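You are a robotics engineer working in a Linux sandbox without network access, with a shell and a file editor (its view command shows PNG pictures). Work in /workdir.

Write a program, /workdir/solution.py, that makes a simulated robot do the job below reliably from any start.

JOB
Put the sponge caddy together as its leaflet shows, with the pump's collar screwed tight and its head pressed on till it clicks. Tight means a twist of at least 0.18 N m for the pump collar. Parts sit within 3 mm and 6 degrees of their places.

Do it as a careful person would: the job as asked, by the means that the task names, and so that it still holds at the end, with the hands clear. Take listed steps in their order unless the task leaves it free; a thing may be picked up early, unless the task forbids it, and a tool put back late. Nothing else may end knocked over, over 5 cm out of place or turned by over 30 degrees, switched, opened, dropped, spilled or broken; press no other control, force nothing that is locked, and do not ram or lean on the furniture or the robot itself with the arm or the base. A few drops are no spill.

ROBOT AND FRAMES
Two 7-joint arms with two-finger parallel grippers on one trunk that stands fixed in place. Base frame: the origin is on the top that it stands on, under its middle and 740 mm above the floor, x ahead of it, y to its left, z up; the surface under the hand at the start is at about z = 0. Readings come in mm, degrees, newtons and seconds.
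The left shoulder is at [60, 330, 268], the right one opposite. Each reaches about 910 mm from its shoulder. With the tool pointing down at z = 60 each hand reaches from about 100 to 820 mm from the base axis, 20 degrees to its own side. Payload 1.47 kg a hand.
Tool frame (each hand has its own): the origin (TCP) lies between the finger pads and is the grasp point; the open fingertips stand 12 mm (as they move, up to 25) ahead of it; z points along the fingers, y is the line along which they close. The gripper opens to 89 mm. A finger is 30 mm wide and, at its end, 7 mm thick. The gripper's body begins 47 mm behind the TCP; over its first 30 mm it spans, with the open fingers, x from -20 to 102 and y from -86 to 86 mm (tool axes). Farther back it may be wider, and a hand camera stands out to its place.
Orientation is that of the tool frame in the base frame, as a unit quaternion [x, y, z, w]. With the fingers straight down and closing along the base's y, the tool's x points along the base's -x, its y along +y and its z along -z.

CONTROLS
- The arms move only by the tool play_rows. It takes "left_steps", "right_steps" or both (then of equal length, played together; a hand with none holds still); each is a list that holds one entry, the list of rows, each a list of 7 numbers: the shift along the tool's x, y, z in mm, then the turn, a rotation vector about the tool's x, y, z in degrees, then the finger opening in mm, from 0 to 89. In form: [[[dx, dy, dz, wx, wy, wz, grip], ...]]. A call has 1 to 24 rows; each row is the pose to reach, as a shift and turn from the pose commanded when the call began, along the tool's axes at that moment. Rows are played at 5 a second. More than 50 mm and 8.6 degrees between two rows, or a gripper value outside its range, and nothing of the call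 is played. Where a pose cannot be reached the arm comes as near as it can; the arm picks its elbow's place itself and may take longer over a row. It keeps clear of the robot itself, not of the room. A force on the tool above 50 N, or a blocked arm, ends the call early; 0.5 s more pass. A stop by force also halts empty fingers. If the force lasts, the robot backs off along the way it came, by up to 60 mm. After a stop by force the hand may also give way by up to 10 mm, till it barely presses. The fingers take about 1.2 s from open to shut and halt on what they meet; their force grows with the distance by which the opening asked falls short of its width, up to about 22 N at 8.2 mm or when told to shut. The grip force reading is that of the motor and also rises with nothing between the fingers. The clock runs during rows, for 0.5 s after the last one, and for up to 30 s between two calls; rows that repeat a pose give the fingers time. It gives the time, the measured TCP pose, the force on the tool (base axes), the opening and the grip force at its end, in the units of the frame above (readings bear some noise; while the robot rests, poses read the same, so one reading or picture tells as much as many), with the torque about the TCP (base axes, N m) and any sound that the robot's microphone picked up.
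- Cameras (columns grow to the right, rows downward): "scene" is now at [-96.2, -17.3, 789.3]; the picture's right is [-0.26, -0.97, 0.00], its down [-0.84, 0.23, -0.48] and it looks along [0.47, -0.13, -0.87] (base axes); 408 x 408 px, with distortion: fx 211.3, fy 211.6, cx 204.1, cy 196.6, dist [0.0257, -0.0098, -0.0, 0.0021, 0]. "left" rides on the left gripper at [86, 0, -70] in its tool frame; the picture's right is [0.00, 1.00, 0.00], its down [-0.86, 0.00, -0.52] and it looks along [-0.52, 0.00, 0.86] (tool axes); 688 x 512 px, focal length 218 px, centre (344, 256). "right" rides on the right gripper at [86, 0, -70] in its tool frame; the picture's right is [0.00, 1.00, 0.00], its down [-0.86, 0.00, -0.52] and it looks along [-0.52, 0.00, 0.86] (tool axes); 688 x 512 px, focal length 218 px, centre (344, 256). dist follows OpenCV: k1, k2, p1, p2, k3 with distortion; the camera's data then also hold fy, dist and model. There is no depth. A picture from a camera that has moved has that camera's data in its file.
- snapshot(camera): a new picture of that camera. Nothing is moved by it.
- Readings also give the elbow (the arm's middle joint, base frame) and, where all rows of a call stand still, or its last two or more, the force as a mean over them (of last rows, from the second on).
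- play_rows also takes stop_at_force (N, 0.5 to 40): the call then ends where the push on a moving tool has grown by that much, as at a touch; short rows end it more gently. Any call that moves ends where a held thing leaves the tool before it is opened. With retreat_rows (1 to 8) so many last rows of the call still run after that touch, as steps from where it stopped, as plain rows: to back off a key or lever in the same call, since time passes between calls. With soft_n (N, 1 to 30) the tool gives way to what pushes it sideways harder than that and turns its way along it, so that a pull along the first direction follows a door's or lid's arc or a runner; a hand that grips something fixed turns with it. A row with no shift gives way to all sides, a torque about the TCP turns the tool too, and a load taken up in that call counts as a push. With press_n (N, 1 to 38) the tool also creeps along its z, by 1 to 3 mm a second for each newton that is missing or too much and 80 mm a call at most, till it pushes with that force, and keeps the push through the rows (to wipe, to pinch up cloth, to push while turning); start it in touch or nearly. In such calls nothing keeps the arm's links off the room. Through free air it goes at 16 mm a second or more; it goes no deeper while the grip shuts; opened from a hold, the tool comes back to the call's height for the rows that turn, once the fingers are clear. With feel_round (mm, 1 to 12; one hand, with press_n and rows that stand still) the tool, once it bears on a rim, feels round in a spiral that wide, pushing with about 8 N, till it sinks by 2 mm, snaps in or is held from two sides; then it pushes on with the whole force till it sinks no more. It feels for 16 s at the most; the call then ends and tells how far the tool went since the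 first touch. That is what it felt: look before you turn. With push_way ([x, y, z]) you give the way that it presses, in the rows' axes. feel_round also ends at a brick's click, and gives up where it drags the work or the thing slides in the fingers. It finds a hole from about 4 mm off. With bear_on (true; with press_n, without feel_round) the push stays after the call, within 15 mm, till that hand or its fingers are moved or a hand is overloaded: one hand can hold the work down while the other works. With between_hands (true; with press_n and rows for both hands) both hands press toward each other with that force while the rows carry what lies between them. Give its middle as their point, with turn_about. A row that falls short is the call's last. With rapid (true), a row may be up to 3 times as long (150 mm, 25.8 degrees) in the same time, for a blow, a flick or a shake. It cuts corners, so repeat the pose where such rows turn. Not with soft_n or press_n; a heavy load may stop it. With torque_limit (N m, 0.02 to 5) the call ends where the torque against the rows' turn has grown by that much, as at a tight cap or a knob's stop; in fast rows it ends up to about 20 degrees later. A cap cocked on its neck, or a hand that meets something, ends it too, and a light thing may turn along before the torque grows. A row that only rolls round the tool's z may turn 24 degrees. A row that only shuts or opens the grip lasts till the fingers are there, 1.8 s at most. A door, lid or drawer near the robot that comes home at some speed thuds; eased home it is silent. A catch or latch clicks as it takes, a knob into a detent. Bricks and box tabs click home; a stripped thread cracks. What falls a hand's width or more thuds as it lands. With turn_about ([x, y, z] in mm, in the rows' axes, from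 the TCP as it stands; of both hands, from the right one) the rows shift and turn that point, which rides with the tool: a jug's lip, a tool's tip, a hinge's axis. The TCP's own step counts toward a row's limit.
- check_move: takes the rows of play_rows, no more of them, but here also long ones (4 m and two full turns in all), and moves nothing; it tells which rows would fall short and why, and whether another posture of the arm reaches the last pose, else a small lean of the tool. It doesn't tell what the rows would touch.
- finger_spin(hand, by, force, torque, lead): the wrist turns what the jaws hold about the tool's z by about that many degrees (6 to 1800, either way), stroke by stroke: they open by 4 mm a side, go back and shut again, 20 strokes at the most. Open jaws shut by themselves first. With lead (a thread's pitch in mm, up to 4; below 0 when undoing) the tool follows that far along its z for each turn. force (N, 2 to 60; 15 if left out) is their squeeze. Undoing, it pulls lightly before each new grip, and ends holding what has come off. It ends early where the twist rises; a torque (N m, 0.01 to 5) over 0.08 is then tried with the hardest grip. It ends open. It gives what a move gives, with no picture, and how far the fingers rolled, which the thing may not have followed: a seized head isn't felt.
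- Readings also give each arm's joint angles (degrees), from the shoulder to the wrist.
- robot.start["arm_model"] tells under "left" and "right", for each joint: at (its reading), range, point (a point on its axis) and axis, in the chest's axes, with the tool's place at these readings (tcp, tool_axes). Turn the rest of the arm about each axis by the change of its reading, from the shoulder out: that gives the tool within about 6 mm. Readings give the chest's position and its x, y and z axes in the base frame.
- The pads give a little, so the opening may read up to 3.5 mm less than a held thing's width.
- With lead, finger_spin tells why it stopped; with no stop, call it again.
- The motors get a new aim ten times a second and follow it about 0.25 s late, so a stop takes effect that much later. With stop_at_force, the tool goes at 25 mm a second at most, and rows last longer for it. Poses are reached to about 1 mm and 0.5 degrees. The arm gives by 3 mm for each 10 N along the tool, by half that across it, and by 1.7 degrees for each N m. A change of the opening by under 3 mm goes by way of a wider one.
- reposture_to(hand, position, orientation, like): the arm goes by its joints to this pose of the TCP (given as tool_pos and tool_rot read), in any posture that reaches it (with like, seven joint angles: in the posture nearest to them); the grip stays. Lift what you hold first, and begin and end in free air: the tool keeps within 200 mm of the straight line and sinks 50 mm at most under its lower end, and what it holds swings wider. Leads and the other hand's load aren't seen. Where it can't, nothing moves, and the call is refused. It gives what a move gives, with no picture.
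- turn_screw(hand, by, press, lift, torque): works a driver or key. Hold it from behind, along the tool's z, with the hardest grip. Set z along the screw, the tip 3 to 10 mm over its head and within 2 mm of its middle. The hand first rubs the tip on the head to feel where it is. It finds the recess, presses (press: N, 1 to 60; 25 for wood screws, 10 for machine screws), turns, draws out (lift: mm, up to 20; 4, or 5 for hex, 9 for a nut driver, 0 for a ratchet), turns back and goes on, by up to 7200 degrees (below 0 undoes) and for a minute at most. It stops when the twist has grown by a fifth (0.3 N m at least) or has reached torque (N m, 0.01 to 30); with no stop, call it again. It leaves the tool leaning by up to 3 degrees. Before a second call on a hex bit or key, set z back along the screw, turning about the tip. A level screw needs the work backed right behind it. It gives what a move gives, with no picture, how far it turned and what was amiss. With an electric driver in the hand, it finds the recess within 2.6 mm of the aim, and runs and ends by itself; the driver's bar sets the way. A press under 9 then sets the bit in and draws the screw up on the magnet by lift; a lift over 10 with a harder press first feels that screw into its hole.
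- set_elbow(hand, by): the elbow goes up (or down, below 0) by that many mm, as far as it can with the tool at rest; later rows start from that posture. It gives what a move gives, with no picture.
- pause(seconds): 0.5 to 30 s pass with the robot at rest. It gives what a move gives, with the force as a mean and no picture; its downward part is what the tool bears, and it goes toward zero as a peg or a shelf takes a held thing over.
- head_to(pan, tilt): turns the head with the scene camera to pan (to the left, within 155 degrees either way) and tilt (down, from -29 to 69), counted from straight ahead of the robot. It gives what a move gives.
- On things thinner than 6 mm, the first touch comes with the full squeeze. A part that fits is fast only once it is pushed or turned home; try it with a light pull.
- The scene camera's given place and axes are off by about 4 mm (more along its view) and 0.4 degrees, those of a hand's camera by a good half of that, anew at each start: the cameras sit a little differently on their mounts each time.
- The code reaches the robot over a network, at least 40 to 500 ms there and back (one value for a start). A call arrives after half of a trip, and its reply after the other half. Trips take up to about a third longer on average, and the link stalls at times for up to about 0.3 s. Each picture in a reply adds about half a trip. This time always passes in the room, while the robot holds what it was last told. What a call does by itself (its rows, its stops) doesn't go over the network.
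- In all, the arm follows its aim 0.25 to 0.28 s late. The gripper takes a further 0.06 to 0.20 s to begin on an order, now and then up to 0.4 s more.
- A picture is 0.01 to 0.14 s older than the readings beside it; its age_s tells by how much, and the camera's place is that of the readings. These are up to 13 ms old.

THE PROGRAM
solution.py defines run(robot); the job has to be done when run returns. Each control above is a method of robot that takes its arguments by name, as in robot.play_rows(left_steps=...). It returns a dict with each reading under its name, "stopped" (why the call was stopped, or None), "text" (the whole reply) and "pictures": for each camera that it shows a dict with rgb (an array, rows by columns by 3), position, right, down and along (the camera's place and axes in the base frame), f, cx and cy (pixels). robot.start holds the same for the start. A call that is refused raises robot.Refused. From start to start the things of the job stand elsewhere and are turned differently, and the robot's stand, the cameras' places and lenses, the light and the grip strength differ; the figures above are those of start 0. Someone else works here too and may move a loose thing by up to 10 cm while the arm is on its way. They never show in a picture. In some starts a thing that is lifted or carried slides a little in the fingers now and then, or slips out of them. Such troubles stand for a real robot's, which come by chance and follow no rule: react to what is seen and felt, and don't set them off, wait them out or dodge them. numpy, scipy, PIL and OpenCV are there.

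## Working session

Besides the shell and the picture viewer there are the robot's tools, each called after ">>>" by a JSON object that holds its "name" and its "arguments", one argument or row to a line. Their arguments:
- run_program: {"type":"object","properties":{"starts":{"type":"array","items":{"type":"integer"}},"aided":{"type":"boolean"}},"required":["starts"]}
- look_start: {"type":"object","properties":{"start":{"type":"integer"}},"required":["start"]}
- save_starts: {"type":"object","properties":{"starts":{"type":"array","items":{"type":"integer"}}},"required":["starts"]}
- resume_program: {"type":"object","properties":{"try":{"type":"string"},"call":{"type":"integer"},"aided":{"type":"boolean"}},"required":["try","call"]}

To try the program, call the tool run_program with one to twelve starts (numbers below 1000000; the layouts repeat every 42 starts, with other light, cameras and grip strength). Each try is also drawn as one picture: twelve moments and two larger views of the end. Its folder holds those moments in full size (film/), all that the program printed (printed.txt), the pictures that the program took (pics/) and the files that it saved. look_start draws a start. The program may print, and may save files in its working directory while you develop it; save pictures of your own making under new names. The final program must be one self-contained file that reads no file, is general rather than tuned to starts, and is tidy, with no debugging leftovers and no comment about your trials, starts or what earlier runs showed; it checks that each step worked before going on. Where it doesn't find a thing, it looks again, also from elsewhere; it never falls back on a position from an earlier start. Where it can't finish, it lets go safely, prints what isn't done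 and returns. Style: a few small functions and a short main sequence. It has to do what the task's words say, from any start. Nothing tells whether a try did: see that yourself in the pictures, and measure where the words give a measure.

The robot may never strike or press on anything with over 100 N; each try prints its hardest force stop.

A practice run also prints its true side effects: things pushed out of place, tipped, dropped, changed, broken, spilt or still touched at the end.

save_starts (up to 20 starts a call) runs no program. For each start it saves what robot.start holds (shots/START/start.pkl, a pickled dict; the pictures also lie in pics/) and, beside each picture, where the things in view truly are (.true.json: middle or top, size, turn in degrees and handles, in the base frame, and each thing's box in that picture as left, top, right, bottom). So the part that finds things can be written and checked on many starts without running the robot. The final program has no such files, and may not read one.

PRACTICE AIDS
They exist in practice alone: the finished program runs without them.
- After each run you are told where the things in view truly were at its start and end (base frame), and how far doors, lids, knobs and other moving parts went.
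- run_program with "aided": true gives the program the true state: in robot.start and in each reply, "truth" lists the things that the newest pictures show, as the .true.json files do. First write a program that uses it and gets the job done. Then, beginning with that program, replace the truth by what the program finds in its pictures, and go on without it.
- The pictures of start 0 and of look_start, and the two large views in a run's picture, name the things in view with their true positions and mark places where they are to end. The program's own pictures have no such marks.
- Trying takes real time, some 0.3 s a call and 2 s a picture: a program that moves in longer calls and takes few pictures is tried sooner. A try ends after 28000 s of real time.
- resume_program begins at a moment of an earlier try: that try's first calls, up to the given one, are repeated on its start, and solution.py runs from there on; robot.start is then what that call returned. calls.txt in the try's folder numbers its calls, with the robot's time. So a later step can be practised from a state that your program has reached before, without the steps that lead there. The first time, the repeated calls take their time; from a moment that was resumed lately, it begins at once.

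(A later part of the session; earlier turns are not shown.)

```bash
cd /workdir/dev; cat s0_head.py s1_shapes.py s2_vision.py
```

```text
"""Puts the sponge caddy together in the order of its leaflet.

The hand cameras find the parts by matching edge and colour models. Every move is checked against a
height map of the table before it is made. Each part is looked at again before it is gripped, in the
fingers, and in its place. Lengths are in mm and angles in degrees; a pose is a 4 x 4 matrix.
"""
from copy import copy
from dataclasses import dataclass, replace
from functools import cache, cached_property
from itertools import product

import cv2
import numpy as np
from scipy import ndimage
from scipy.spatial.transform import Rotation

UP = np.array([0.0, 0.0, 1.0])
NOWHERE = np.zeros((0, 3))
CHANCE = np.random.default_rng(0)


class Failed(Exception):
    """A step did not work."""


class Refused(Failed):
    """The robot did not take a call."""


class Missing(Failed):
    """A thing has to be looked for."""

    def __init__(self, thing, why):
        super().__init__(f"the {thing.name} {why}")
        thing.lost = True


# ---------------------------------------------------------------- poses

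def pose(xyz=(0, 0, 0), yaw=0.0, rot=None):
    """One pose, or many if the arguments are arrays."""
    rot = spin(UP, yaw) if rot is None else rot
    out = np.zeros(np.broadcast_shapes(np.shape(xyz)[:-1], np.shape(rot)[:-2]) + (4, 4))
    out[..., :3, :3], out[..., :3, 3], out[..., 3, 3] = rot, xyz, 1
    return out


def spin(axis, angle):
    """The rotation about a unit axis, for one angle or an array of them."""
    k = np.cross(np.eye(3), axis)
    a = np.radians(angle)[..., None, None]
    return np.eye(3) + np.sin(a) * k + (1 - np.cos(a)) * (k @ k)


def rotation(vector):
    vector = np.asarray(vector, float)
    return Rotation.from_rotvec(vector.reshape(-1, 3), degrees=True).as_matrix().reshape(vector.shape + (3,))


def rotvec(matrix):
    return Rotation.from_matrix(matrix).as_rotvec(degrees=True)


def tidy(matrix):
    """The rotation nearest to a matrix with rounded entries."""
    return Rotation.from_matrix(matrix).as_matrix()


def aligning(goal, way):
    """The least rotation that turns one direction into the goal."""
    return Rotation.align_vectors([goal], [way])[0].as_matrix()


def inv(frame):
    return np.linalg.inv(frame)


def apply(frame, points):
    return np.atleast_2d(points) @ np.swapaxes(frame[..., :3, :3], -1, -2) + frame[..., None, :3, 3]


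def shifted(frame, by):
    return pose(by) @ frame


def nudged(frame, steps, basis):
    """The frame shifted and turned by steps (..., 6) along and about the axes of the pose basis."""
    return basis @ pose(steps[..., :3], rot=rotation(steps[..., 3:])) @ inv(basis) @ frame


def apart(first, second):
    """The distance and the angle between two poses."""
    return norm(first[:3, 3] - second[:3, 3]), norm(rotvec(first[:3, :3].T @ second[:3, :3]))


def between(first, second, share):
    turn = rotation(share * rotvec(first[:3, :3].T @ second[:3, :3]))
    return pose(first[:3, 3] + share * (second - first)[:3, 3], rot=first[:3, :3] @ turn)


def downward(yaw, tilt=0.0):
    """The tool pointing down with its camera toward yaw, then its fingers tilted toward the camera's side."""
    return spin(UP, yaw) @ np.diag([1.0, -1, -1]) @ spin((0, 1, 0), tilt)


def yaw_of(frame):
    return np.degrees(np.arctan2(frame[..., 1, 0] - frame[..., 0, 1], frame[..., 0, 0] + frame[..., 1, 1]))


def wrap(angle, period=360):
    return (angle + period / 2) % period - period / 2


def norm(vectors):
    return np.linalg.norm(vectors, axis=-1)


def unit(vectors):
    return vectors / np.maximum(norm(vectors), 1e-9)[..., None]


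def lattice(*axes):
    return np.stack(np.meshgrid(*axes, indexing="ij"), -1).reshape(-1, len(axes)).astype(float)


def span(reach, step):
    count = int(round(reach / step))
    return step * np.arange(-count, count + 1)


def divide(low, high, step):
    count = max(1, int(round((high - low) / step)))
    return low + (np.arange(count) + 0.5) * (high - low) / count


def thinned(points, step):
    """The first point in each cube of this size."""
    return points[np.unique(np.floor(points / step) @ (1e8, 1e4, 1), return_index=True)[1]]


def some(points, count):
    """So many of the points, evenly picked."""
    return points[((np.arange(count) + 0.5) * len(points) / count).astype(int)]


# ---------------------------------------------------------------- shapes

@dataclass
class Box:
    x: tuple
    y: tuple
    z: tuple

    def corners(self):
        return lattice(self.x, self.y, self.z)

    def holds(self, points):
        low, high = np.transpose([self.x, self.y, self.z])
        return np.all((points > low) & (points < high), -1)

    def skin(self, step):
        limits = [self.x, self.y, self.z]
        points = lattice(*[np.linspace(low, high, int(np.ceil((high - low) / step)) + 1) for low, high in limits])
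        return points[~self.holds(points)]

    def creases(self, step):
        limits = [self.x, self.y, self.z]
        for axis, way in enumerate(np.eye(3)):
            along = divide(*limits[axis], step)
            for corner in lattice(*[(0,) if k == axis else limits[k] for k in range(3)]):
                yield corner + along[:, None] * way, np.tile(way, (len(along), 1))

    def contours(self, eye, step):
        return ()


class Turned:
    """A turned body: an outline of (radius, height) pairs round the z axis of its frame."""

    def __init__(self, outline, frame=np.eye(4)):
        self.outline, self.frame = np.array(outline, float), frame

    def corners(self):
        radius, heights = self.outline[:, 0].max(), self.outline[:, 1]
        return apply(self.frame, lattice((-radius, radius), (-radius, radius), (heights.min(), heights.max())))

    def holds(self, points):
        local = apply(inv(self.frame), points)
        radius, height = np.hypot(local[..., 0], local[..., 1]), local[..., 2]
        inside = np.zeros(radius.shape, bool)
        for (r0, z0), (r1, z1) in zip(self.outline, np.roll(self.outline, -1, 0)):
            if z0 != z1:
                inside ^= ((z0 > height) != (z1 > height)) & (radius < r0 + (height - z0) * (r1 - r0) / (z1 - z0))
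        return inside

    def creases(self, step):
        ways = unit(np.roll(self.outline, -1, 0) - self.outline)
        for (radius, height), bend in zip(self.outline, np.sum(ways * np.roll(ways, 1, 0), 1)):
            if radius > 0 and bend < 0.8:
                a = divide(0, 2 * np.pi, min(step / radius, 0.4))
                ring = np.column_stack([radius * np.cos(a), radius * np.sin(a), np.full(len(a), height)])
                yield apply(self.frame, ring), unit(np.cross(UP, ring)) @ self.frame[:3, :3].T

    def contours(self, eye, step):
        """Where the sight lines from the eye graze the outside."""
        eye = apply(inv(self.frame), eye)[0]
        for start, end in zip(self.outline, self.outline[1:]):
            way = unit(end - start)
            if way[1] > 0.1:
                radius, height = (start + divide(0, norm(end - start), step)[:, None] * way).T
                cos = (start[0] + way[0] / way[1] * (eye[2] - start[1])) / max(np.hypot(*eye[:2]), 1e-6)
                for side in (-1, 1) if abs(cos) < 0.97 else ():
                    a = np.arctan2(eye[1], eye[0]) + side * np.arccos(cos)
                    out = np.array([np.cos(a), np.sin(a), 0])
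                    yield (apply(self.frame, radius[:, None] * out + height[:, None] * UP),
                           np.tile(self.frame[:3, :3] @ (way[0] * out + way[1] * UP), (len(radius), 1)))


def joined(pieces):
    pieces = list(pieces) or [(NOWHERE, NOWHERE)]
    return np.vstack([piece[0] for piece in pieces]), np.vstack([piece[1] for piece in pieces])


def rod(start, end, radius):
    way = np.subtract(end, start, dtype=float)
    return Turned([(0, 0), (radius, 0), (radius, norm(way)), (0, norm(way))], pose(start, rot=aligning(way, UP)))


def tube(x, y, inner, outer, z):
    return Turned([(inner, z[0]), (outer, z[0]), (outer, z[1]), (inner, z[1])], pose((x, y, 0)))


class Shape:
    """A rigid thing made of solids. It looks the same after a turn by period about z (0: after any).

    Its first paint is the one at the point mark. When it has fallen over, one of the directions lies is up."""

    def __init__(self, paints, solids, period=360, mark=None, lies=()):
        self.paints, self.solids, self.period, self.lies = tuple(paints.split()), solids, period, lies
        corners = np.vstack([solid.corners() for solid in solids])
        self.low, self.high = corners.min(0), corners.max(0)
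        self.middle, self.size = (self.low + self.high) / 2, self.high - self.low
        self.mark = self.middle if mark is None else np.array(mark, float)
        self.step = np.clip(self.size.max() / 30, 2, 4)
        self.sketched = {}

    def twin(self, frame, like):
        """Of the poses that look the same as this one, the one nearest to like."""
        turn = yaw_of(inv(frame) @ like)
        return frame @ pose(yaw=turn - wrap(turn, self.period) if self.period else turn)

    def twins(self, frame):
        """Poses that look the same as this one; of a round thing on its side, one has a level y axis."""
        first = np.degrees(np.arctan2(frame[2, 1], frame[2, 0])) if not self.period and frame[2, 2] < 0.99 else 0
        return frame @ pose(yaw=first + np.arange(0, 360, self.period or 15))

    def holds(self, points):
        return np.any([solid.holds(points) for solid in self.solids], 0)

    @cached_property
    def cells(self):
        """Which cubic millimetres are filled, with an empty border."""
        cells = np.zeros(np.ceil(self.size).astype(int) + 2, bool)
        for solid in self.solids:
            corners = solid.corners() - self.low + 1
            block = tuple(slice(int(a), int(np.ceil(b))) for a, b in zip(corners.min(0), corners.max(0)))
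            cells[block] |= solid.holds(np.moveaxis(np.mgrid[block], 0, -1) + self.low - 0.499)
        return cells

    @cached_property
    def core(self):
        return ndimage.minimum_filter(self.cells, 3)

    @cached_property
    def filling(self):
        return np.argwhere(self.cells) + self.low - 0.5

    @cached_property
    def skin(self):
        return thinned(np.argwhere(self.cells & ~self.core) + self.low - 0.5, 1.4)

    @cached_property
    def hull(self):
        """A few points that stand for the whole thing when it is checked against obstacles."""
        return thinned(np.vstack([self.creases[0], self.skin]), np.clip(self.size.max() / 12, 6, 12))

    @cached_property
    def creases(self):
        """Points on the sharp edges and the edges' directions there."""
        points, ways = joined(crease for solid in self.solids for crease in solid.creases(self.step))
        first = np.where(np.abs(ways[:, 2:]) > 0.9, (1.0, 0, 0), unit(np.cross(ways, UP)))
        second = np.cross(ways, first)
        around = np.radians(np.arange(15, 360, 30))
        filled = sum(self.holds(points + 0.3 * (np.cos(a) * first + np.sin(a) * second)) * 1 for a in around)
        sharp = (filled > 0) & (filled < 12) & (filled != 6)
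        return points[sharp], ways[sharp]

    @cached_property
    def rests(self):
        """The poses in which the thing can be on a table, upright first."""
        points = np.vstack([self.creases[0], self.skin])
        return [np.eye(4)] + [pose((0, 0, -min(points @ unit(up))), rot=aligning(UP, up)) for up in np.array(self.lies)]

    def edges(self, eye):
        """The edge points that can be seen from the eye (in the shape's frame), and their directions."""
        points, ways = joined([self.creases, *(line for solid in self.solids for line in solid.contours(eye, self.step))])
        seen = ~self.hides(points, eye)
        return points[seen], ways[seen]

    def hides(self, points, eye):
        """Whether the shape lies between each point and the eye."""
        ways = unit(eye - points) + 1e-9
        cuts = np.sort([(self.low - points) / ways, (self.high - points) / ways], 0)
        near, far = np.maximum(cuts[0].max(1), 0.5), np.minimum(cuts[1].min(1), norm(eye - points))
        hidden = near < far
        if hidden.any():
            along = np.linspace(near[hidden], far[hidden], int((far - near).max()) + 2).T
            samples = points[hidden, None] + along[..., None] * ways[hidden, None]
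            index = tuple(np.moveaxis((samples - self.low + 1).astype(int), -1, 0))
            deep = self.core[index].any(1)
            unsure = self.cells[index] & ~deep[:, None]
            unsure[unsure] = self.holds(samples[unsure])
            hidden[hidden] = deep | unsure.any(1)
        return hidden

    def sketch(self, direction):
        """How it looks from one of DIRECTIONS: points on edges, a step along them, inside and just outside."""
        if direction not in self.sketched:
            eye = self.middle + 300 * DIRECTIONS[direction]
            points, ways = self.edges(eye)
            aside = 4 * unit(np.cross(ways, eye - points))
            beside = np.vstack([points + aside, points - aside])
            outside = beside[~self.hides(2 * beside - eye, eye)]
            self.sketched[direction] = np.vstack([some(points, EDGES), some(points + ways, EDGES),
                                                  some(self.filling, PATCHES), some(outside, PATCHES)], dtype="f4")
        return self.sketched[direction]


EDGES, PATCHES = 64, 28
SIDE, TOP = (1, 0, 0), (0, 0, -1)
DIRECTIONS = unit(Box((-1, 1), (-1, 1), (-1, 1)).skin(0.4))

BASE = Shape("cream", [
    Box((-113.6, 113.6), (-50.1, 51), (2.3, 7.6)),
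    *[Box(x, (-50.1, 50.1), (7.6, 54)) for x in ((-48.9, -43.2), (43.2, 48.9))],
    *[Box(x, (-50.1, 36), (7.6, 26.5)) for x in ((-43.2, -39.1), (39.1, 43.2))],
    *[Box(x, y, (low, 54)) for x in ((-43.2, 19.3), (24.7, 43.2)) for y, low in (((36, 50.1), 7.6), ((-50.1, -36), 26.1))],
    Box((19.3, 24.7), (41.3, 50.1), (7.6, 54)), Box((19.3, 24.7), (-50.1, -41.3), (26.1, 54)),
    Box((19.3, 24.7), (36, 41.3), (7.6, 30)), Box((19.3, 24.7), (-41.3, -36), (26.1, 30)),
    *[Turned([(26.9, 7.6), (31, 7.6), (31, 35.8), (28.5, 35.8), (26.9, 34.3)], pose((x, 0, 0))) for x in (-81.5, 81.5)],
    *[tube(x, 40.6, 4.8, 8.5, (7.6, 36)) for x in (-98, 98)]])
PAN = Shape("slate", [
    Box((-38.1, 38.1), (-28.7, 55), (0.7, 3.2)), Box((-35.1, 35.1), (52.7, 55), (3.2, 12.7)),
    *[Box(x, (-28.7, 55), (3.2, 12.7)) for x in ((-38.1, -35.1), (35.1, 38.1))], Box((-37.5, 37.5), (55, 56.5), (2.4, 10.9)),
    Box((-43.8, 43.8), (-32.6, -28.7), (0.7, 20.8)), Box((-6.7, 6.7), (-56, -32.6), (1.2, 18.8))],
    mark=(0, 12, 8), lies=[(0, -0.09, -1)])
GRID = Shape("steel slate", [Box((-42, 42), (-35, 35), (0, 3.7)), Box((-5.2, 5.2), (-11, 11), (3.7, 31.9))], 180,
             mark=(0, 0, 3), lies=[(0, -0.78, -0.63), (0.62, 0, -0.78)])
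DIVIDER = Shape("teal", [Box((-2, 2), (-40, 40), (0, 50))], 180, lies=[SIDE])
FLASK = Shape("amber", [Turned([(0, 0), (24.5, 0), (26, 1.5), (26, 85.5), (22, 91.5), (13.5, 96.5), (13.5, 111.8),
< truncated lines 361-436 >
... __init__(self, picture, tool):
        self.mount = inv(tool) @ stated_pose(picture)
        self.error = np.zeros(6)
        seen = shades(picture["rgb"][:420:4, ::4]).reshape(-1, 3)
        self.table_shade = np.median(seen[seen[:, 2] > np.percentile(seen[:, 2], 60)], 0)

    def takes_in(self, tools, points):
        """What share of the points is in the picture and clear of the hand, at each pose of the tool."""
        across, down, depth = np.moveaxis(apply(inv(tools @ self.mount), points), -1, 0)
        lowest = np.minimum(0.05 * depth + 0.6 * np.abs(across), 0.7 * depth)
        return np.mean((np.abs(across) < 1.45 * depth) & (down > -1.1 * depth) & (down < lowest), -1)


class View:
    """One picture of a hand camera."""

    def __init__(self, picture, camera, opening):
        self.camera, self.stated, self.opening = camera, stated_pose(picture), opening
        self.focal, self.centre = float(picture["f"]), np.float32([picture["cx"], picture["cy"]]) - 0.5
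        self.tool = self.stated @ inv(camera.mount)
        self.rgb = np.asarray(picture["rgb"], np.uint8)
        self.size = self.rgb.shape[1::-1]
        self.kept, self.new_colours, self.new_edges = {}, 1, 1

    @property
    def frame(self):
        return self.stated @ pose(self.camera.error[:3], rot=rotation(self.camera.error[3:]))

    @property
    def eye(self):
        return self.frame[:3, 3]

    def pixels(self, local):
        return local[..., :2] * (self.focal / np.maximum(local[..., 2:], 1)) + self.centre

    def project(self, points):
        return self.pixels(apply(inv(self.frame), points))

    def spots(self, local):
        """The flat index of the pixel that shows each point (camera frame); outside ones fall on the border."""
        pixels = (self.pixels(local) + 0.5).astype(np.int32)
        return pixels[..., 1].clip(0, self.size[1] - 1) * self.size[0] + pixels[..., 0].clip(0, self.size[0] - 1)

    def shows(self, points, cover):
        local = apply(inv(self.frame), points)
        return (local[..., 2] > 10) & (local[..., 2] < cover.take(self.spots(local)))

    def read(self, image, pixels):
        flat = pixels.reshape(len(pixels), -1, 2).astype(np.float32)
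        out = cv2.remap(image, flat, None, cv2.INTER_CUBIC, borderMode=cv2.BORDER_REPLICATE)
        return out.reshape(pixels.shape[:-1] + image.shape[2:])

    @cached_property
    def smooth(self):
        return blurred(self.rgb.astype(np.float32), 0.6)

    @cached_property
    def own_cover(self):
        """How far the camera can see in each pixel before it meets its own hand or the picture's border."""
        depth = np.pad(np.full(np.subtract(self.size, 6)[::-1], 9999, np.float32), 3)
        for box in sum(hand_boxes(self.opening), [])[::-1]:
            local = apply(inv(self.frame) @ self.tool, box.skin(10))
            outline = cv2.convexHull(self.pixels(local[local[:, 2] > 5]).astype(np.int32))
            depth = np.minimum(depth, cv2.fillConvexPoly(np.full_like(depth, 9999), outline, local[:, 2].mean()))
        return cv2.erode(depth, np.ones((3, 3)))

    def cover(self, things):
        """The same with these things in the way as well."""
        depth = np.full(self.size[::-1], 9999, np.float32)
        for thing in things:
            local = apply((inv(self.frame) @ thing.pose).astype("f4"), thing.shape.skin.astype("f4"))
            local = local[local[:, 2] > 10]
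            np.minimum.at(depth.reshape(-1), self.spots(local), local[:, 2] + np.float32(5))
        return np.minimum(cv2.erode(depth, np.ones((3, 3))), self.own_cover)

    def beside(self, things, lines):
        """The view without the colours and edges that these things, and the lines through these points, account for."""
        rest, cover, known = copy(self), self.cover(things), [lines[self.shows(lines, self.own_cover)]]
        rest.kept, rest.new_colours, rest.new_edges = {}, *np.ones((2, *cover.shape), np.float32)
        for thing in things:
            there = self.cover([thing]) <= np.minimum(cover, self.own_cover - 1)
            rest.new_colours[there] = 1 - self.likeness(thing.shape.paints)[there]
            rest.new_edges[there & (thing.shape in (LEAFLET, TRAY))] = 0
            known.append(apply(thing.pose, visible_edges(thing.shape, thing.pose, self, cover)[0]))
        for point in self.project(np.vstack(known)).round().astype(int):
            cv2.circle(rest.new_edges, point, 3, 0, -1)
        return rest

    def likeness(self, paints):
        """How well each pixel's colour fits one of the paints, from 0 to 1."""
        if paints not in self.kept:
            shade = shades(self.smooth) - self.camera.table_shade
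            shade[..., 0] += 0.16 * shade[..., 2]  # shadows are warmer
            misfit = np.min([np.square((shade - model[0]) / model[1]).sum(-1)
                             for model in (np.float32(PAINTS[paint]).T for paint in paints)], 0)
            self.kept[paints] = self.new_colours / (1 + np.square(misfit / 4))
        return self.kept[paints]

    def grain(self, blur):
        """The edge at each pixel as a complex number: its clearness, at twice its direction's angle."""
        if blur not in self.kept:
            image = np.log(self.smooth + 15)
            across, down = (cv2.Sobel(image, cv2.CV_32F, *order) / 8 for order in ((1, 0), (0, 1)))
            edge = np.square(down - 1j * across).sum(-1)
            edge *= self.new_edges / (np.abs(edge) + 0.004)
            self.kept[blur] = (1 + blur / 4) * (blurred(edge.real.copy(), blur) + 1j * blurred(edge.imag.copy(), blur))
        return self.kept[blur]


def rate(shape, frames, looks, slack=0.0):
    """How well the looks, each a view with its cover, bear out the shape at each pose, from 0 to 1.

    Edges count if they are within about slack mm. Also gives how many views' worth of the shape were seen."""
    total, worth = np.zeros(len(frames)), np.zeros(len(frames))
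    for view, cover in looks:
        placed = (inv(view.frame) @ frames).astype("f4")
        middles = apply(placed, shape.middle)[:, 0]
        margins = 0.3 * norm(shape.size) * view.focal / norm(middles)[:, None]
        inside = np.flatnonzero(np.all(np.abs(view.pixels(middles) - view.centre) < view.centre + margins, 1))
        for chosen in np.array_split(inside, len(inside) // 2000 + 1) if len(inside) else ():
            toward = -(middles[chosen, None] @ placed[chosen, :3, :3])[:, 0]
            directions, which = np.unique(np.argmax(toward @ DIRECTIONS.T, 1), return_inverse=True)
            local = apply(placed[chosen], np.array([shape.sketch(direction) for direction in directions])[which])
            blur = min(round(slack * view.focal / np.median(norm(middles[inside]))), 4)
            score, share = rate_sketches(view, cover, local, shape.paints, blur)
            total[chosen] += share * score
            worth[chosen] += share
    return total / (worth + 0.1 * np.sqrt(len(looks))), worth


def rate_sketches(view, cover, local, paints, blur):
    spots = view.spots(local)
    seen = (local[..., 2] > 10) & (local[..., 2] < cover.take(spots))

    def mean(values, part):
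        return np.sum(values * seen[:, part], 1) / (seen[:, part].sum(1) + 1)

    edges, inside, outside = slice(0, EDGES), slice(-2 * PATCHES, -PATCHES), slice(-PATCHES, None)
    along = (view.pixels(local[:, EDGES:2 * EDGES]) - view.pixels(local[:, edges])).view(np.complex64)[..., 0]
    agreement = (view.grain(blur).take(spots[:, edges]) * along.conj() / (along + 1e-6)).real
    likeness = view.likeness(paints).take(spots[:, inside.start:])
    colour = mean(likeness[:, :PATCHES], inside) - 0.5 * mean(likeness[:, PATCHES:], outside)
    return 0.65 * mean(agreement, edges) + 0.35 * colour, seen[:, edges].mean(1)


def improve(shape, frames, looks, spread, basis=None):
    """The best pose near any of these, and its rating. Spread: how far to try along and about the axes of basis."""
    for scale in (1, 0.7, 0.5, 0.3, 0.2, 0.1):
        steps = CHANCE.normal(size=(len(frames), max(30, 300 // len(frames)), 6)) * spread * scale
        steps[:, 0] = 0
        tried = nudged(frames[:, None], steps, pose(apply(frames, shape.middle)) if basis is None else basis)
        scores = rate(shape, tried.reshape(-1, 4, 4), looks, 0.5 * scale * min(*spread[:2], 6))[0].reshape(len(frames), -1)
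        best = np.argsort(-scores.max(1))[:max(1, len(frames) * 2 // 3)]
        frames = tried[best, scores[best].argmax(1)]
    scores = rate(shape, frames, looks)[0]
    return frames[scores.argmax()], scores.max()


def polish(shape, frame, looks):
    """The best pose on the table within a good part of the shape's size from this one, and its rating."""
    level = pose(apply(frame, shape.middle)[0], yaw_of(frame))
    reach = np.abs(inv(level) @ frame)[:3, :3] @ shape.size / 5
    for scale in (1, 0.5, 0.2):
        frame, score = improve(shape, frame[None], looks, scale * FLAT * (*reach, 0, 0, 8), level)
    return frame, score


def support(shape, frame, looks):
    """How well the looks bear out all the edges that they should show of the shape at this pose, from 0 to 1."""
    total, count = 0, 20
    for view, cover in looks:
        points, ways = visible_edges(shape, frame, view, cover)
        points, ahead = view.project(apply(frame, points)), view.project(apply(frame, points + ways))
        along, (columns, rows) = (ahead - points) @ (1, 1j), (points + 0.5).astype(int).T
        total += np.sum(view.grain(0)[rows, columns] * along.conj() / (along + 1e-6)).real
        count += len(points)
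    return total / count


def visible_edges(shape, frame, view, cover):
    points, ways = shape.edges(apply(inv(frame), view.eye)[0])
    seen = view.shows(apply(frame, points), cover)
    return points[seen], ways[seen]


def likely_spots(shape, height, looks, area, free):
    """The free points at this height over the area where the views show the shape's first paint among edges."""
    radius = np.clip(np.sort(shape.size)[1] / 2, 15, 35)
    points = lattice(*area, [height])
    total, worth = 0, 0.5
    for view, cover in looks:
        blur = radius * view.focal / max(view.eye[2] - height, 100)
        image = (0.3 + blurred(view.likeness(shape.paints[:1]), blur / 3)) * blurred(np.abs(view.grain(0)), blur)
        seen = view.shows(points, cover)
        total, worth = total + seen * np.sqrt(image.take(view.spots(apply(inv(view.frame), points)))), worth + seen
    merit = (free(points) * total / worth).reshape(len(area[0]), -1)
    peaks = np.flatnonzero(merit == ndimage.maximum_filter(merit, int(radius / 2.5)).clip(1e-6))
    peaks = peaks[np.argsort(-merit.take(peaks))[:round(110 / np.sqrt(shape.size.max()))]]
    around = span(15 + 0.6 * radius, 3.2 + radius / 12)
    return (points[peaks, None] + lattice(around, around, [0])).reshape(-1, 3)


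def guesses(shape, rest, looks, area, free):
    """The most promising poses in which the shape lies on the table like this, on ground that is free."""
    mark = apply(rest, shape.mark)[0]
    period = shape.period if abs(rest[2, 2]) > 0.99 else 360
    yaws = np.arange(0, period or 1, np.clip(1500 / shape.size.max(), 7.5, 20))
    spots = likely_spots(shape, mark[2], looks, area, free)
    frames = (pose(spots[:, None], yaws) @ shifted(rest, -mark)).reshape(-1, 4, 4)
    frames = frames[free(apply(frames, some(shape.filling, 30))).mean(1) > 0.9]
    frames = frames[np.argsort(-rate(shape, frames, looks, 2 + shape.size.max() / 60)[0])[:600]]
    return frames[np.sort(np.unique(np.round(frames[:, :2] / (0.4, 0.4, 0.4, 15)), axis=0, return_index=True)[1])[:24]]


def tumbles(shape, looks, area, near, sunk):
    """The most promising poses in which the shape lies any way up on or against the things that it is near.

    sunk tells how far a shape at a pose has to rise to lie on them."""
    spots, frames = np.vstack([likely_spots(shape, height, looks, area, near) for height in (20, 60)]), []
    for _ in range(20 if len(spots) else 0):
        tried = pose(CHANCE.choice(spots, 5000), rot=Rotation.random(5000, CHANCE).as_matrix()) @ pose(-shape.mark)
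        frames += list(shifted(tried, sunk(shape, tried)[:, None] * UP))
    frames = np.reshape(frames, (-1, 4, 4))
    return frames[np.argsort(-rate(shape, frames, looks, 4)[0])[:48]]


def edge_offsets(view, points, normals, reach):
    """How far along its normal (pixels) the best picture edge lies from each point, and how clear it is."""
    steps = span(reach + 1, 0.25)
    line = view.project(points)[:, None] + steps[:, None] * normals[:, None]
    aside = 0.8 * normals[:, None, ::-1] * (1, -1)
    colours = sum(view.read(view.smooth, line + k * aside) for k in (-1, 0, 1)) / 3
    slope = norm(colours[:, 4:] - colours[:, :-4])
    clear = np.tanh(slope / (0.12 * (colours.mean((1, 2))[:, None] + 25)))
    steps = steps[3:-3]
    peak = (slope[:, 1:-1] >= slope[:, :-2]) & (slope[:, 1:-1] > slope[:, 2:])
    merit = peak * clear[:, 1:-1] * np.exp(-0.5 * (steps / (0.7 * reach)) ** 2)
    best, rows = merit.argmax(1), np.arange(len(points))
    before, at, after = (slope[rows, best + k] for k in range(3))
    fraction = np.clip(0.5 * (before - after) / np.minimum(before - 2 * at + after, -1e-6), -0.5, 0.5)
    return steps[best] + 0.25 * fraction, (merit[rows, best] > 0) * clear[rows, best + 1]


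def pixel_slopes(view, points, normals, basis):
    """How many pixels each point moves along its normal per step along and about the axes of basis."""
    local = apply(inv(view.frame), points)
    slope = np.column_stack([normals, -np.sum(normals * local[:, :2], 1) / local[:, 2]]) * view.focal / local[:, 2:]
    slope = slope @ view.frame[:3, :3].T @ basis[:3, :3]
    return np.hstack([slope, np.radians(np.cross(apply(inv(basis), points), slope))])


MAT = np.array([355.0, 610.0])
MAT_OUTLINE = joined(Box(*np.outer(MAT, (-0.5, 0.5)), (0, 0.1)).creases(2))[0]


def find_mat(views):
    """The pose of the work mat's middle, its x axis pointing away from the robot."""
    best = pose((400, 0, 0))
    for reach, step, turns in ((700, 8, span(88, 4)), (420, 2.5, span(3, 0.4))):
        floor, found = lattice(span(reach, step), span(reach, step), [0]), []
        for frame in best @ pose(yaw=turns):
            points, evidence = apply(frame, floor), 0
            for view in views:
                mat, table = (view.likeness((paint,)).take(view.spots(apply(inv(view.frame), points)))
                              for paint in ("mat", "cream"))
                evidence = evidence + view.shows(points, view.own_cover) * (mat - 0.5 * table - 0.1)
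            sums = cv2.blur(evidence.reshape(len(span(reach, step)), -1), tuple(np.int32(MAT[::-1] / step) | 1),
                            borderType=cv2.BORDER_CONSTANT)
            found.append((sums.max(), frame @ pose(floor[sums.argmax()])))
        score, best = max(found, key=lambda entry: entry[0])
    if score < 0.1:
        raise Failed("the work mat was not found")
    return best
```

```bash
cd /workdir/dev; tail -n 45 s1_shapes.py; head -n 35 s2_vision.py; cat s3_arm.py
```

```text
FLASK = Shape("amber", [Turned([(0, 0), (24.5, 0), (26, 1.5), (26, 85.5), (22, 91.5), (13.5, 96.5), (13.5, 111.8),
                                (10.2, 111.8), (10.2, 90), (0, 90)])], 0, lies=[SIDE])
PUMP = Shape("white", [Turned([(0, 0), (2.5, 0), (2.5, 59), (4, 59), (7.9, 63), (7.9, 90), (13, 90), (13, 92.4), (7.9, 92.4),
                               (7.9, 109.4), (3.9, 109.4), (3.9, 131.7), (0, 131.7)])], 0,
             mark=(0, 0, 90), lies=[(1, 0, 0.11)])
COLLAR = Shape("black", [Turned([(14.4, 0), (17.5, 0), (17.5, 17.6), (16.8, 19), (8.5, 19), (8.5, 16.5), (14.4, 16.5)])], 0,
               lies=[SIDE, TOP])
HEAD = Shape("black", [Turned([(3.9, 0), (11.4, 0), (11.4, 13.5), (13.2, 13.5), (13.2, 19.8), (0, 21), (0, 12), (3.9, 12)]),
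                       rod((12, 0, 17), (40, 0, 17), 3.4)], mark=(0, 0, 12),
             lies=[(-0.25, 0.96, 0.16), (-0.25, -0.96, 0.16), TOP])
POT = Shape("teal", [Turned([(0, 0), (25.9, 0), (25.9, 47.8), (22.8, 47.8), (22.8, 4), (0, 4)])], 0, lies=[SIDE, TOP])
BRUSH = Shape("wood bristle", [Turned([(0, 0), (19.6, 0), (19, 25.5), (20.4, 25.5), (20.4, 36), (11, 44), (10.6, 50),
                                       (12.8, 56), (15.9, 61), (15.9, 73), (14.6, 76), (12, 78.2), (7, 79.6), (0, 80)])],
              0, lies=[(1, 0, -0.07)])
RAIL = Shape("teal steel", [*[rod((x, 0, 0), (x, 0, 120), 4) for x in (-98, 98)],
                            *[rod((x * 98, 0, 120), (x * 83, 0, 135), 4) for x in (-1, 1)],
                            rod((-83, 0, 135), (83, 0, 135), 4), rod((-30, 0, 135), (30, 0, 135), 7)], 180,
             mark=(0, 0, 135), lies=[(0, 1, 0.02)])
RAIL_BLOCK = Shape("wood", [Box((-120, 120), (-30, 30), (0, 34))], 180)
DIVIDER_BLOCK = Shape("wood", [Box((-24, 24), (-30, 30), (0, 22))], 180)
PUMP_STAND = Shape("wood", [Turned([(0, 0), (30, 0), (30, 8), (19.5, 10), (19.5, 100), (9, 100), (9, 8), (0, 8)])], 0)
LEAFLET = Shape("white", [Box((-210, 210), (-2, 2), (0, 302))], lies=[(0, -0.49, 0.87)])
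TRAY = Shape("red", [Box((-68, 68), (-50, 50), (0, 22))], 180)


def fingertip(opening):
    """How far the fingertips stand ahead of the grasp point."""
    return np.sqrt(55 ** 2 - (opening / 2 - 8.5) ** 2) - 29.7


def hand_boxes(opening):
    """The fingers, and the rest of the hand, as boxes in the tool frame."""
    half, tip = opening / 2, fingertip(opening)

    def pair(x, y, z):
        return [Box(x, y, z), Box(x, (-y[1], -y[0]), z)]

    return (pair((-15, 15), (half, half + 7), (tip - 39, tip))
            + pair((-10, 10), (half + 7, half + 13), (tip - 40, tip - 9))
            + pair((-16, 16), (half + 2, half + 24), (tip - 58, tip - 39)),
            pair((-16, 16), (max(half - 12, 0), half + 42), (-90, tip - 56))
            + [Box((-22, 22), (-45, 45), (-77, -47)), Box((-40, 40), (-55, 55), (-130, -62))])


CAMERA_BOX = Box((40, 116), (-23, 23), (-115, -55))


# ---------------------------------------------------------------- pictures

FLAT = np.array([1, 1, 0.01, 0.01, 0.01, 1])  # how a thing that stands on the table can move
RAISED = np.array([1, 1, 0.4, 0.6, 0.6, 1])  # and one that stands in or on another
PAINTS = {  # warmth, greenness and brightness against the table top, each as (middle, spread)
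    "cream": ((0.0, 0.06), (0.01, 0.03), (-0.2, 0.7)), "white": ((-0.03, 0.06), (0.0, 0.03), (0.0, 0.45)),
    "mat": ((-0.35, 0.06), (-0.01, 0.025), (-0.5, 0.5)), "slate": ((-0.33, 0.08), (-0.02, 0.03), (-1.3, 0.4)),
    "black": ((-0.3, 0.14), (-0.02, 0.04), (-1.7, 0.45)), "steel": ((-0.1, 0.08), (-0.01, 0.03), (-0.5, 0.5)),
    "wood": ((0.32, 0.08), (0.03, 0.03), (-0.7, 0.6)), "bristle": ((0.25, 0.12), (0.11, 0.05), (-1.2, 0.5)),
    "amber": ((0.95, 0.25), (0.0, 0.09), (-1.1, 0.6)), "teal": ((-1.0, 0.3), (0.43, 0.14), (-1.2, 0.9)),
    "red": ((0.95, 0.3), (-0.45, 0.2), (-1.1, 0.6))}


def shades(rgb):
    red, green, blue = np.moveaxis(np.log(rgb + np.float32(6)), -1, 0)
    return np.stack([red - blue, green - (red + blue) / 2, (red + green + blue) / 3], -1)


def blurred(image, sigma):
    return cv2.GaussianBlur(image, (0, 0), sigma) if sigma else image


def stated_pose(picture):
    return pose(picture["position"], rot=tidy(np.column_stack([picture["right"], picture["down"], picture["along"]])))


class Camera:
    """A hand camera: its stated place on the tool, the measured error of that place, and its colour cast."""

    def __init__(self, picture, tool):
        self.mount = inv(tool) @ stated_pose(picture)
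        self.error = np.zeros(6)
        seen = shades(picture["rgb"][:420:4, ::4]).reshape(-1, 3)


# ---------------------------------------------------------------- arms

# Balls that cover the links: a joint, then twice a joint's axis and how far to go along it.
LINKS = np.array([(1, 1, 85, 2, 0), (1, 1, 85, 2, 80), (1, 1, 70, 2, 150), (1, 1, 0, 2, 220), (3, 3, 25, 4, 0),
                  (3, 3, -22, 4, 0), (3, 3, -68, 4, 0), (3, 3, -68, 4, 60), (5, 3, -68, 4, -230), (5, 3, 0, 4, -230),
                  (5, 3, 0, 4, -170), (5, 5, -20, 4, -115), (5, 5, -35, 4, -60), (5, 5, -40, 4, 0), (5, 5, 20, 4, 0),
                  (6, 5, 0, 6, -100), (6, 5, 0, 6, -50), (6, 5, 0, 6, 0)])
UPPER_ARM = 4
# Where the search for a posture starts: the elbow's swing and the first two wrist angles.
STANCES = np.array([(0, 0, 60), (35, 0, 60), (-35, 0, 60), (70, 0, 60), (-70, 0, 60), (0, 110, 90), (0, -110, 90)])
FOLDED = np.array([(side * swing, -side * 160, -25) for swing in (55, 70, 85, 100) for side in (1, -1)])  # near the shoulder


class Chain:
    """The joints of one arm. Postures are arrays (..., 7) of joint angles."""

    def __init__(self, start, hand):
        model = start["arm_model"][hand]
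        chest = pose(start["chest position"], rot=tidy(np.transpose(start["chest axes"])))
        self.points, self.axes = apply(chest, model["point"]), unit(model["axis"] @ chest[:3, :3].T)
        self.tool = chest @ pose(model["tcp"], rot=tidy(np.transpose(model["tool_axes"])))
        self.zero, self.limits = np.array(model["at"]), np.transpose(model["range"])
        self.shoulder, self.sense = self.points[1], np.sign(self.axes[0, 2])

    def forward(self, postures):
        """Each joint's point and axis, and the tool's pose."""
        turn, shift = np.eye(3), np.zeros(postures.shape[:-1] + (3,))
        points, axes = [], []
        for point, axis, angle in zip(self.points, self.axes, np.moveaxis(postures - self.zero, -1, 0)):
            points.append(turn @ point + shift)
            turn = turn @ spin(axis, angle)
            axes.append(turn @ axis)
            shift = points[-1] - turn @ point
        return np.stack(points, -2), np.stack(axes, -2), pose(shift, rot=turn) @ self.tool

    def balls(self, postures):
        """The middles of the balls that cover the links, and the tool's pose."""
        points, axes, tool = self.forward(postures)
        joint, first, first_by, second, second_by = LINKS.T
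        return points[..., joint, :] + self.sense * (axes[..., first, :] * first_by[:, None]
                                                     + axes[..., second, :] * second_by[:, None]), tool

    def approach(self, postures, goals, rounds=8, free=np.ones(7)):
        """The postures moved to the goals with the least motion of the free joints, and which got there."""
        for _ in range(rounds):
            points, axes, tool = self.forward(postures)
            turn = goals[:, :3, :3] @ np.swapaxes(tool[:, :3, :3], 1, 2)
            error = np.hstack([(goals - tool)[:, :3, 3] / 500, np.radians(rotvec(turn))])
            slopes = np.concatenate([np.cross(axes, tool[:, None, :3, 3] - points) / 500, axes], 2) * free[:, None]
            damped = np.swapaxes(slopes, 1, 2) @ slopes + 1e-4 * np.eye(6)
            step = np.degrees(slopes @ np.linalg.solve(damped, error[..., None]))[..., 0]
            postures = postures + step * np.minimum(1, 20 / np.abs(step).max(1, keepdims=True).clip(1e-9))
        return postures, norm(error) < 0.002

    def solve(self, goals, stances):
        """A posture for each goal in its stance, and which got there."""
        reach = goals[:, :3, 3] - 200 * goals[:, :3, 2] - self.shoulder
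        postures = np.tile([0.0, 0, 0, 120, 0, 0, 0], (len(goals), 1))
        postures[:, [2, 4, 5]] = stances
        postures[:, 0] = self.sense * np.degrees(np.arctan2(reach[:, 1], reach[:, 0])) - stances[:, 0]
        postures[:, 6] = self.sense * yaw_of(inv(self.forward(postures)[2]) @ goals)
        postures, there = self.approach(postures, goals, 16, np.arange(7) != 2)
        return wrap(postures), there

    def strain(self, postures):
        """How awkward the postures are; without end at or past a joint's limit or with the arm stretched out."""
        slack = np.minimum(postures - self.limits[0], self.limits[1] - postures)
        slack[..., 3] = np.minimum(slack[..., 3] + 3, postures[..., 3] - 25)
        strain = np.abs(postures) @ (0, 0, 1 / 50, 0, 1 / 80, 0, 1 / 600) + 8 / slack.min(-1).clip(1)
        return np.where(slack.min(-1) > 7, strain, np.inf)


class Arm:
    """One arm, its newest readings and what it holds."""

    def __init__(self, robot, name):
        self.robot, self.name, self.chain = robot, name, Chain(robot.start, name)
        self.load, self.opening, self.parked, self.heard = None, 89.0, False, ""
        self.note(robot.start)
        self.camera = Camera(robot.start["pictures"][name], self.tool)

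    def note(self, reply):
        def reading(key):
            return np.array(reply[f"{self.name}_{key}"])

        self.tool = self.aim = pose(reading("tool_pos"), rot=Rotation.from_quat(reading("tool_rot")).as_matrix())
        self.posture, self.width = reading("joint angles"), float(reading("gripper_width"))
        self.force, self.torque = reading("contact_force"), reading("wrist_torque")
        self.stopped, self.heard = reply["stopped"], self.heard + str(reply.get("heard", ""))
        self.said = {k: v for k, v in reply.items() if not k.startswith(("left_", "right_", "chest", "head", "time_s", "text", "pictures", "truth", "arm_m"))}  # dbg

    def call(self, control, **arguments):
        before, width = self.tool, self.width
        self.parked = False
        try:
            self.note(getattr(self.robot, control)(**arguments))
        except self.robot.Refused as refusal:
            raise Refused(f"the {self.name} arm refused a move: {refusal}") from None
        if self.load:
            self.load.carry(self.tool @ inv(before))
            if self.width < width / 2 or "left the tool" in str(self.stopped):
                dropped, self.load = self.load, None
                self.grip(width + 10)
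                raise Missing(dropped, "slipped out of the fingers")

    def play(self, path, **options):
        """Plays the tool poses as rows; tells whether they ran to their end.

        Rows count from the commanded pose. It cannot be read, so aim estimates it from rows and readings."""
        for first in range(0, len(path), 24):
            part = path[first:first + 24]
            local = inv(self.aim) @ part
            rows = np.column_stack([local[:, :3, 3], rotvec(local[:, :3, :3]), np.full(len(local), self.opening)])
            self.call("play_rows", **{f"{self.name}_steps": [rows.round(3).tolist()]}, **options)
            if self.stopped:
                return False
            if np.all(np.less(apart(self.tool, part[-1]), (2, 1))):
                self.aim = between(part[-1], self.tool, 0.3)
        return True

    def glide(self, *goals, step=30.0, hold=2, **options):
        """Moves along straight lines through the goals; tells whether nothing stopped it."""
        path = [self.aim]
        for goal in goals:
            distance, angle = apart(path[-1], goal)
            path += list(between(path[-1], goal, np.linspace(0, 1, int(max(distance / step, angle / 8)) + 2)[1:, None]))
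        return self.play(np.array(path[1:] + path[-1:] * hold), **options)

    def move(self, *goals, **options):
        """A glide that has to get there."""
        if not self.glide(*goals, **options) or apart(self.tool, goals[-1])[0] > 6:
            raise Failed(f"the {self.name} hand did not get where it should: {self.stopped or 'out of reach'}")

    def ease(self):
        """Gives way to what presses on the tool."""
        for _ in range(4):
            if norm(self.force) > 3.5:
                self.glide(shifted(self.aim, 0.4 * (self.force - 2 * unit(self.force))))

    def swing(self, posture):
        """Goes to a posture with all joints turning evenly; where the robot refuses that, it first goes a bit by rows."""
        goal = self.chain.forward(posture)[2]
        for share in (0.2, 0.3, 0.5, 1):
            if np.abs(posture - self.posture).max() < 2:
                return
            try:
                self.call("reposture_to", hand=self.name, position=goal[:3, 3].tolist(), like=posture.tolist(),
                          orientation=Rotation.from_matrix(goal[:3, :3]).as_quat().tolist())
                break
            except Refused:
                print("   refused", self.posture.round(), posture.round())  # dbg
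                part = np.linspace(0, share, int(20 * share) + 1)[1:, None] * (posture - self.posture)
                self.move(*self.chain.forward(self.posture + part)[2])
        if self.stopped:
            raise Failed(f"the {self.name} arm was stopped: {self.stopped}")

    def grip(self, opening):
        if self.opening != min(opening, 89):
            self.opening = float(min(opening, 89))
            self.play(self.aim[None])

    def picture(self):
        return View(self.robot.snapshot(camera=self.name)["pictures"][self.name], self.camera, self.width)
```

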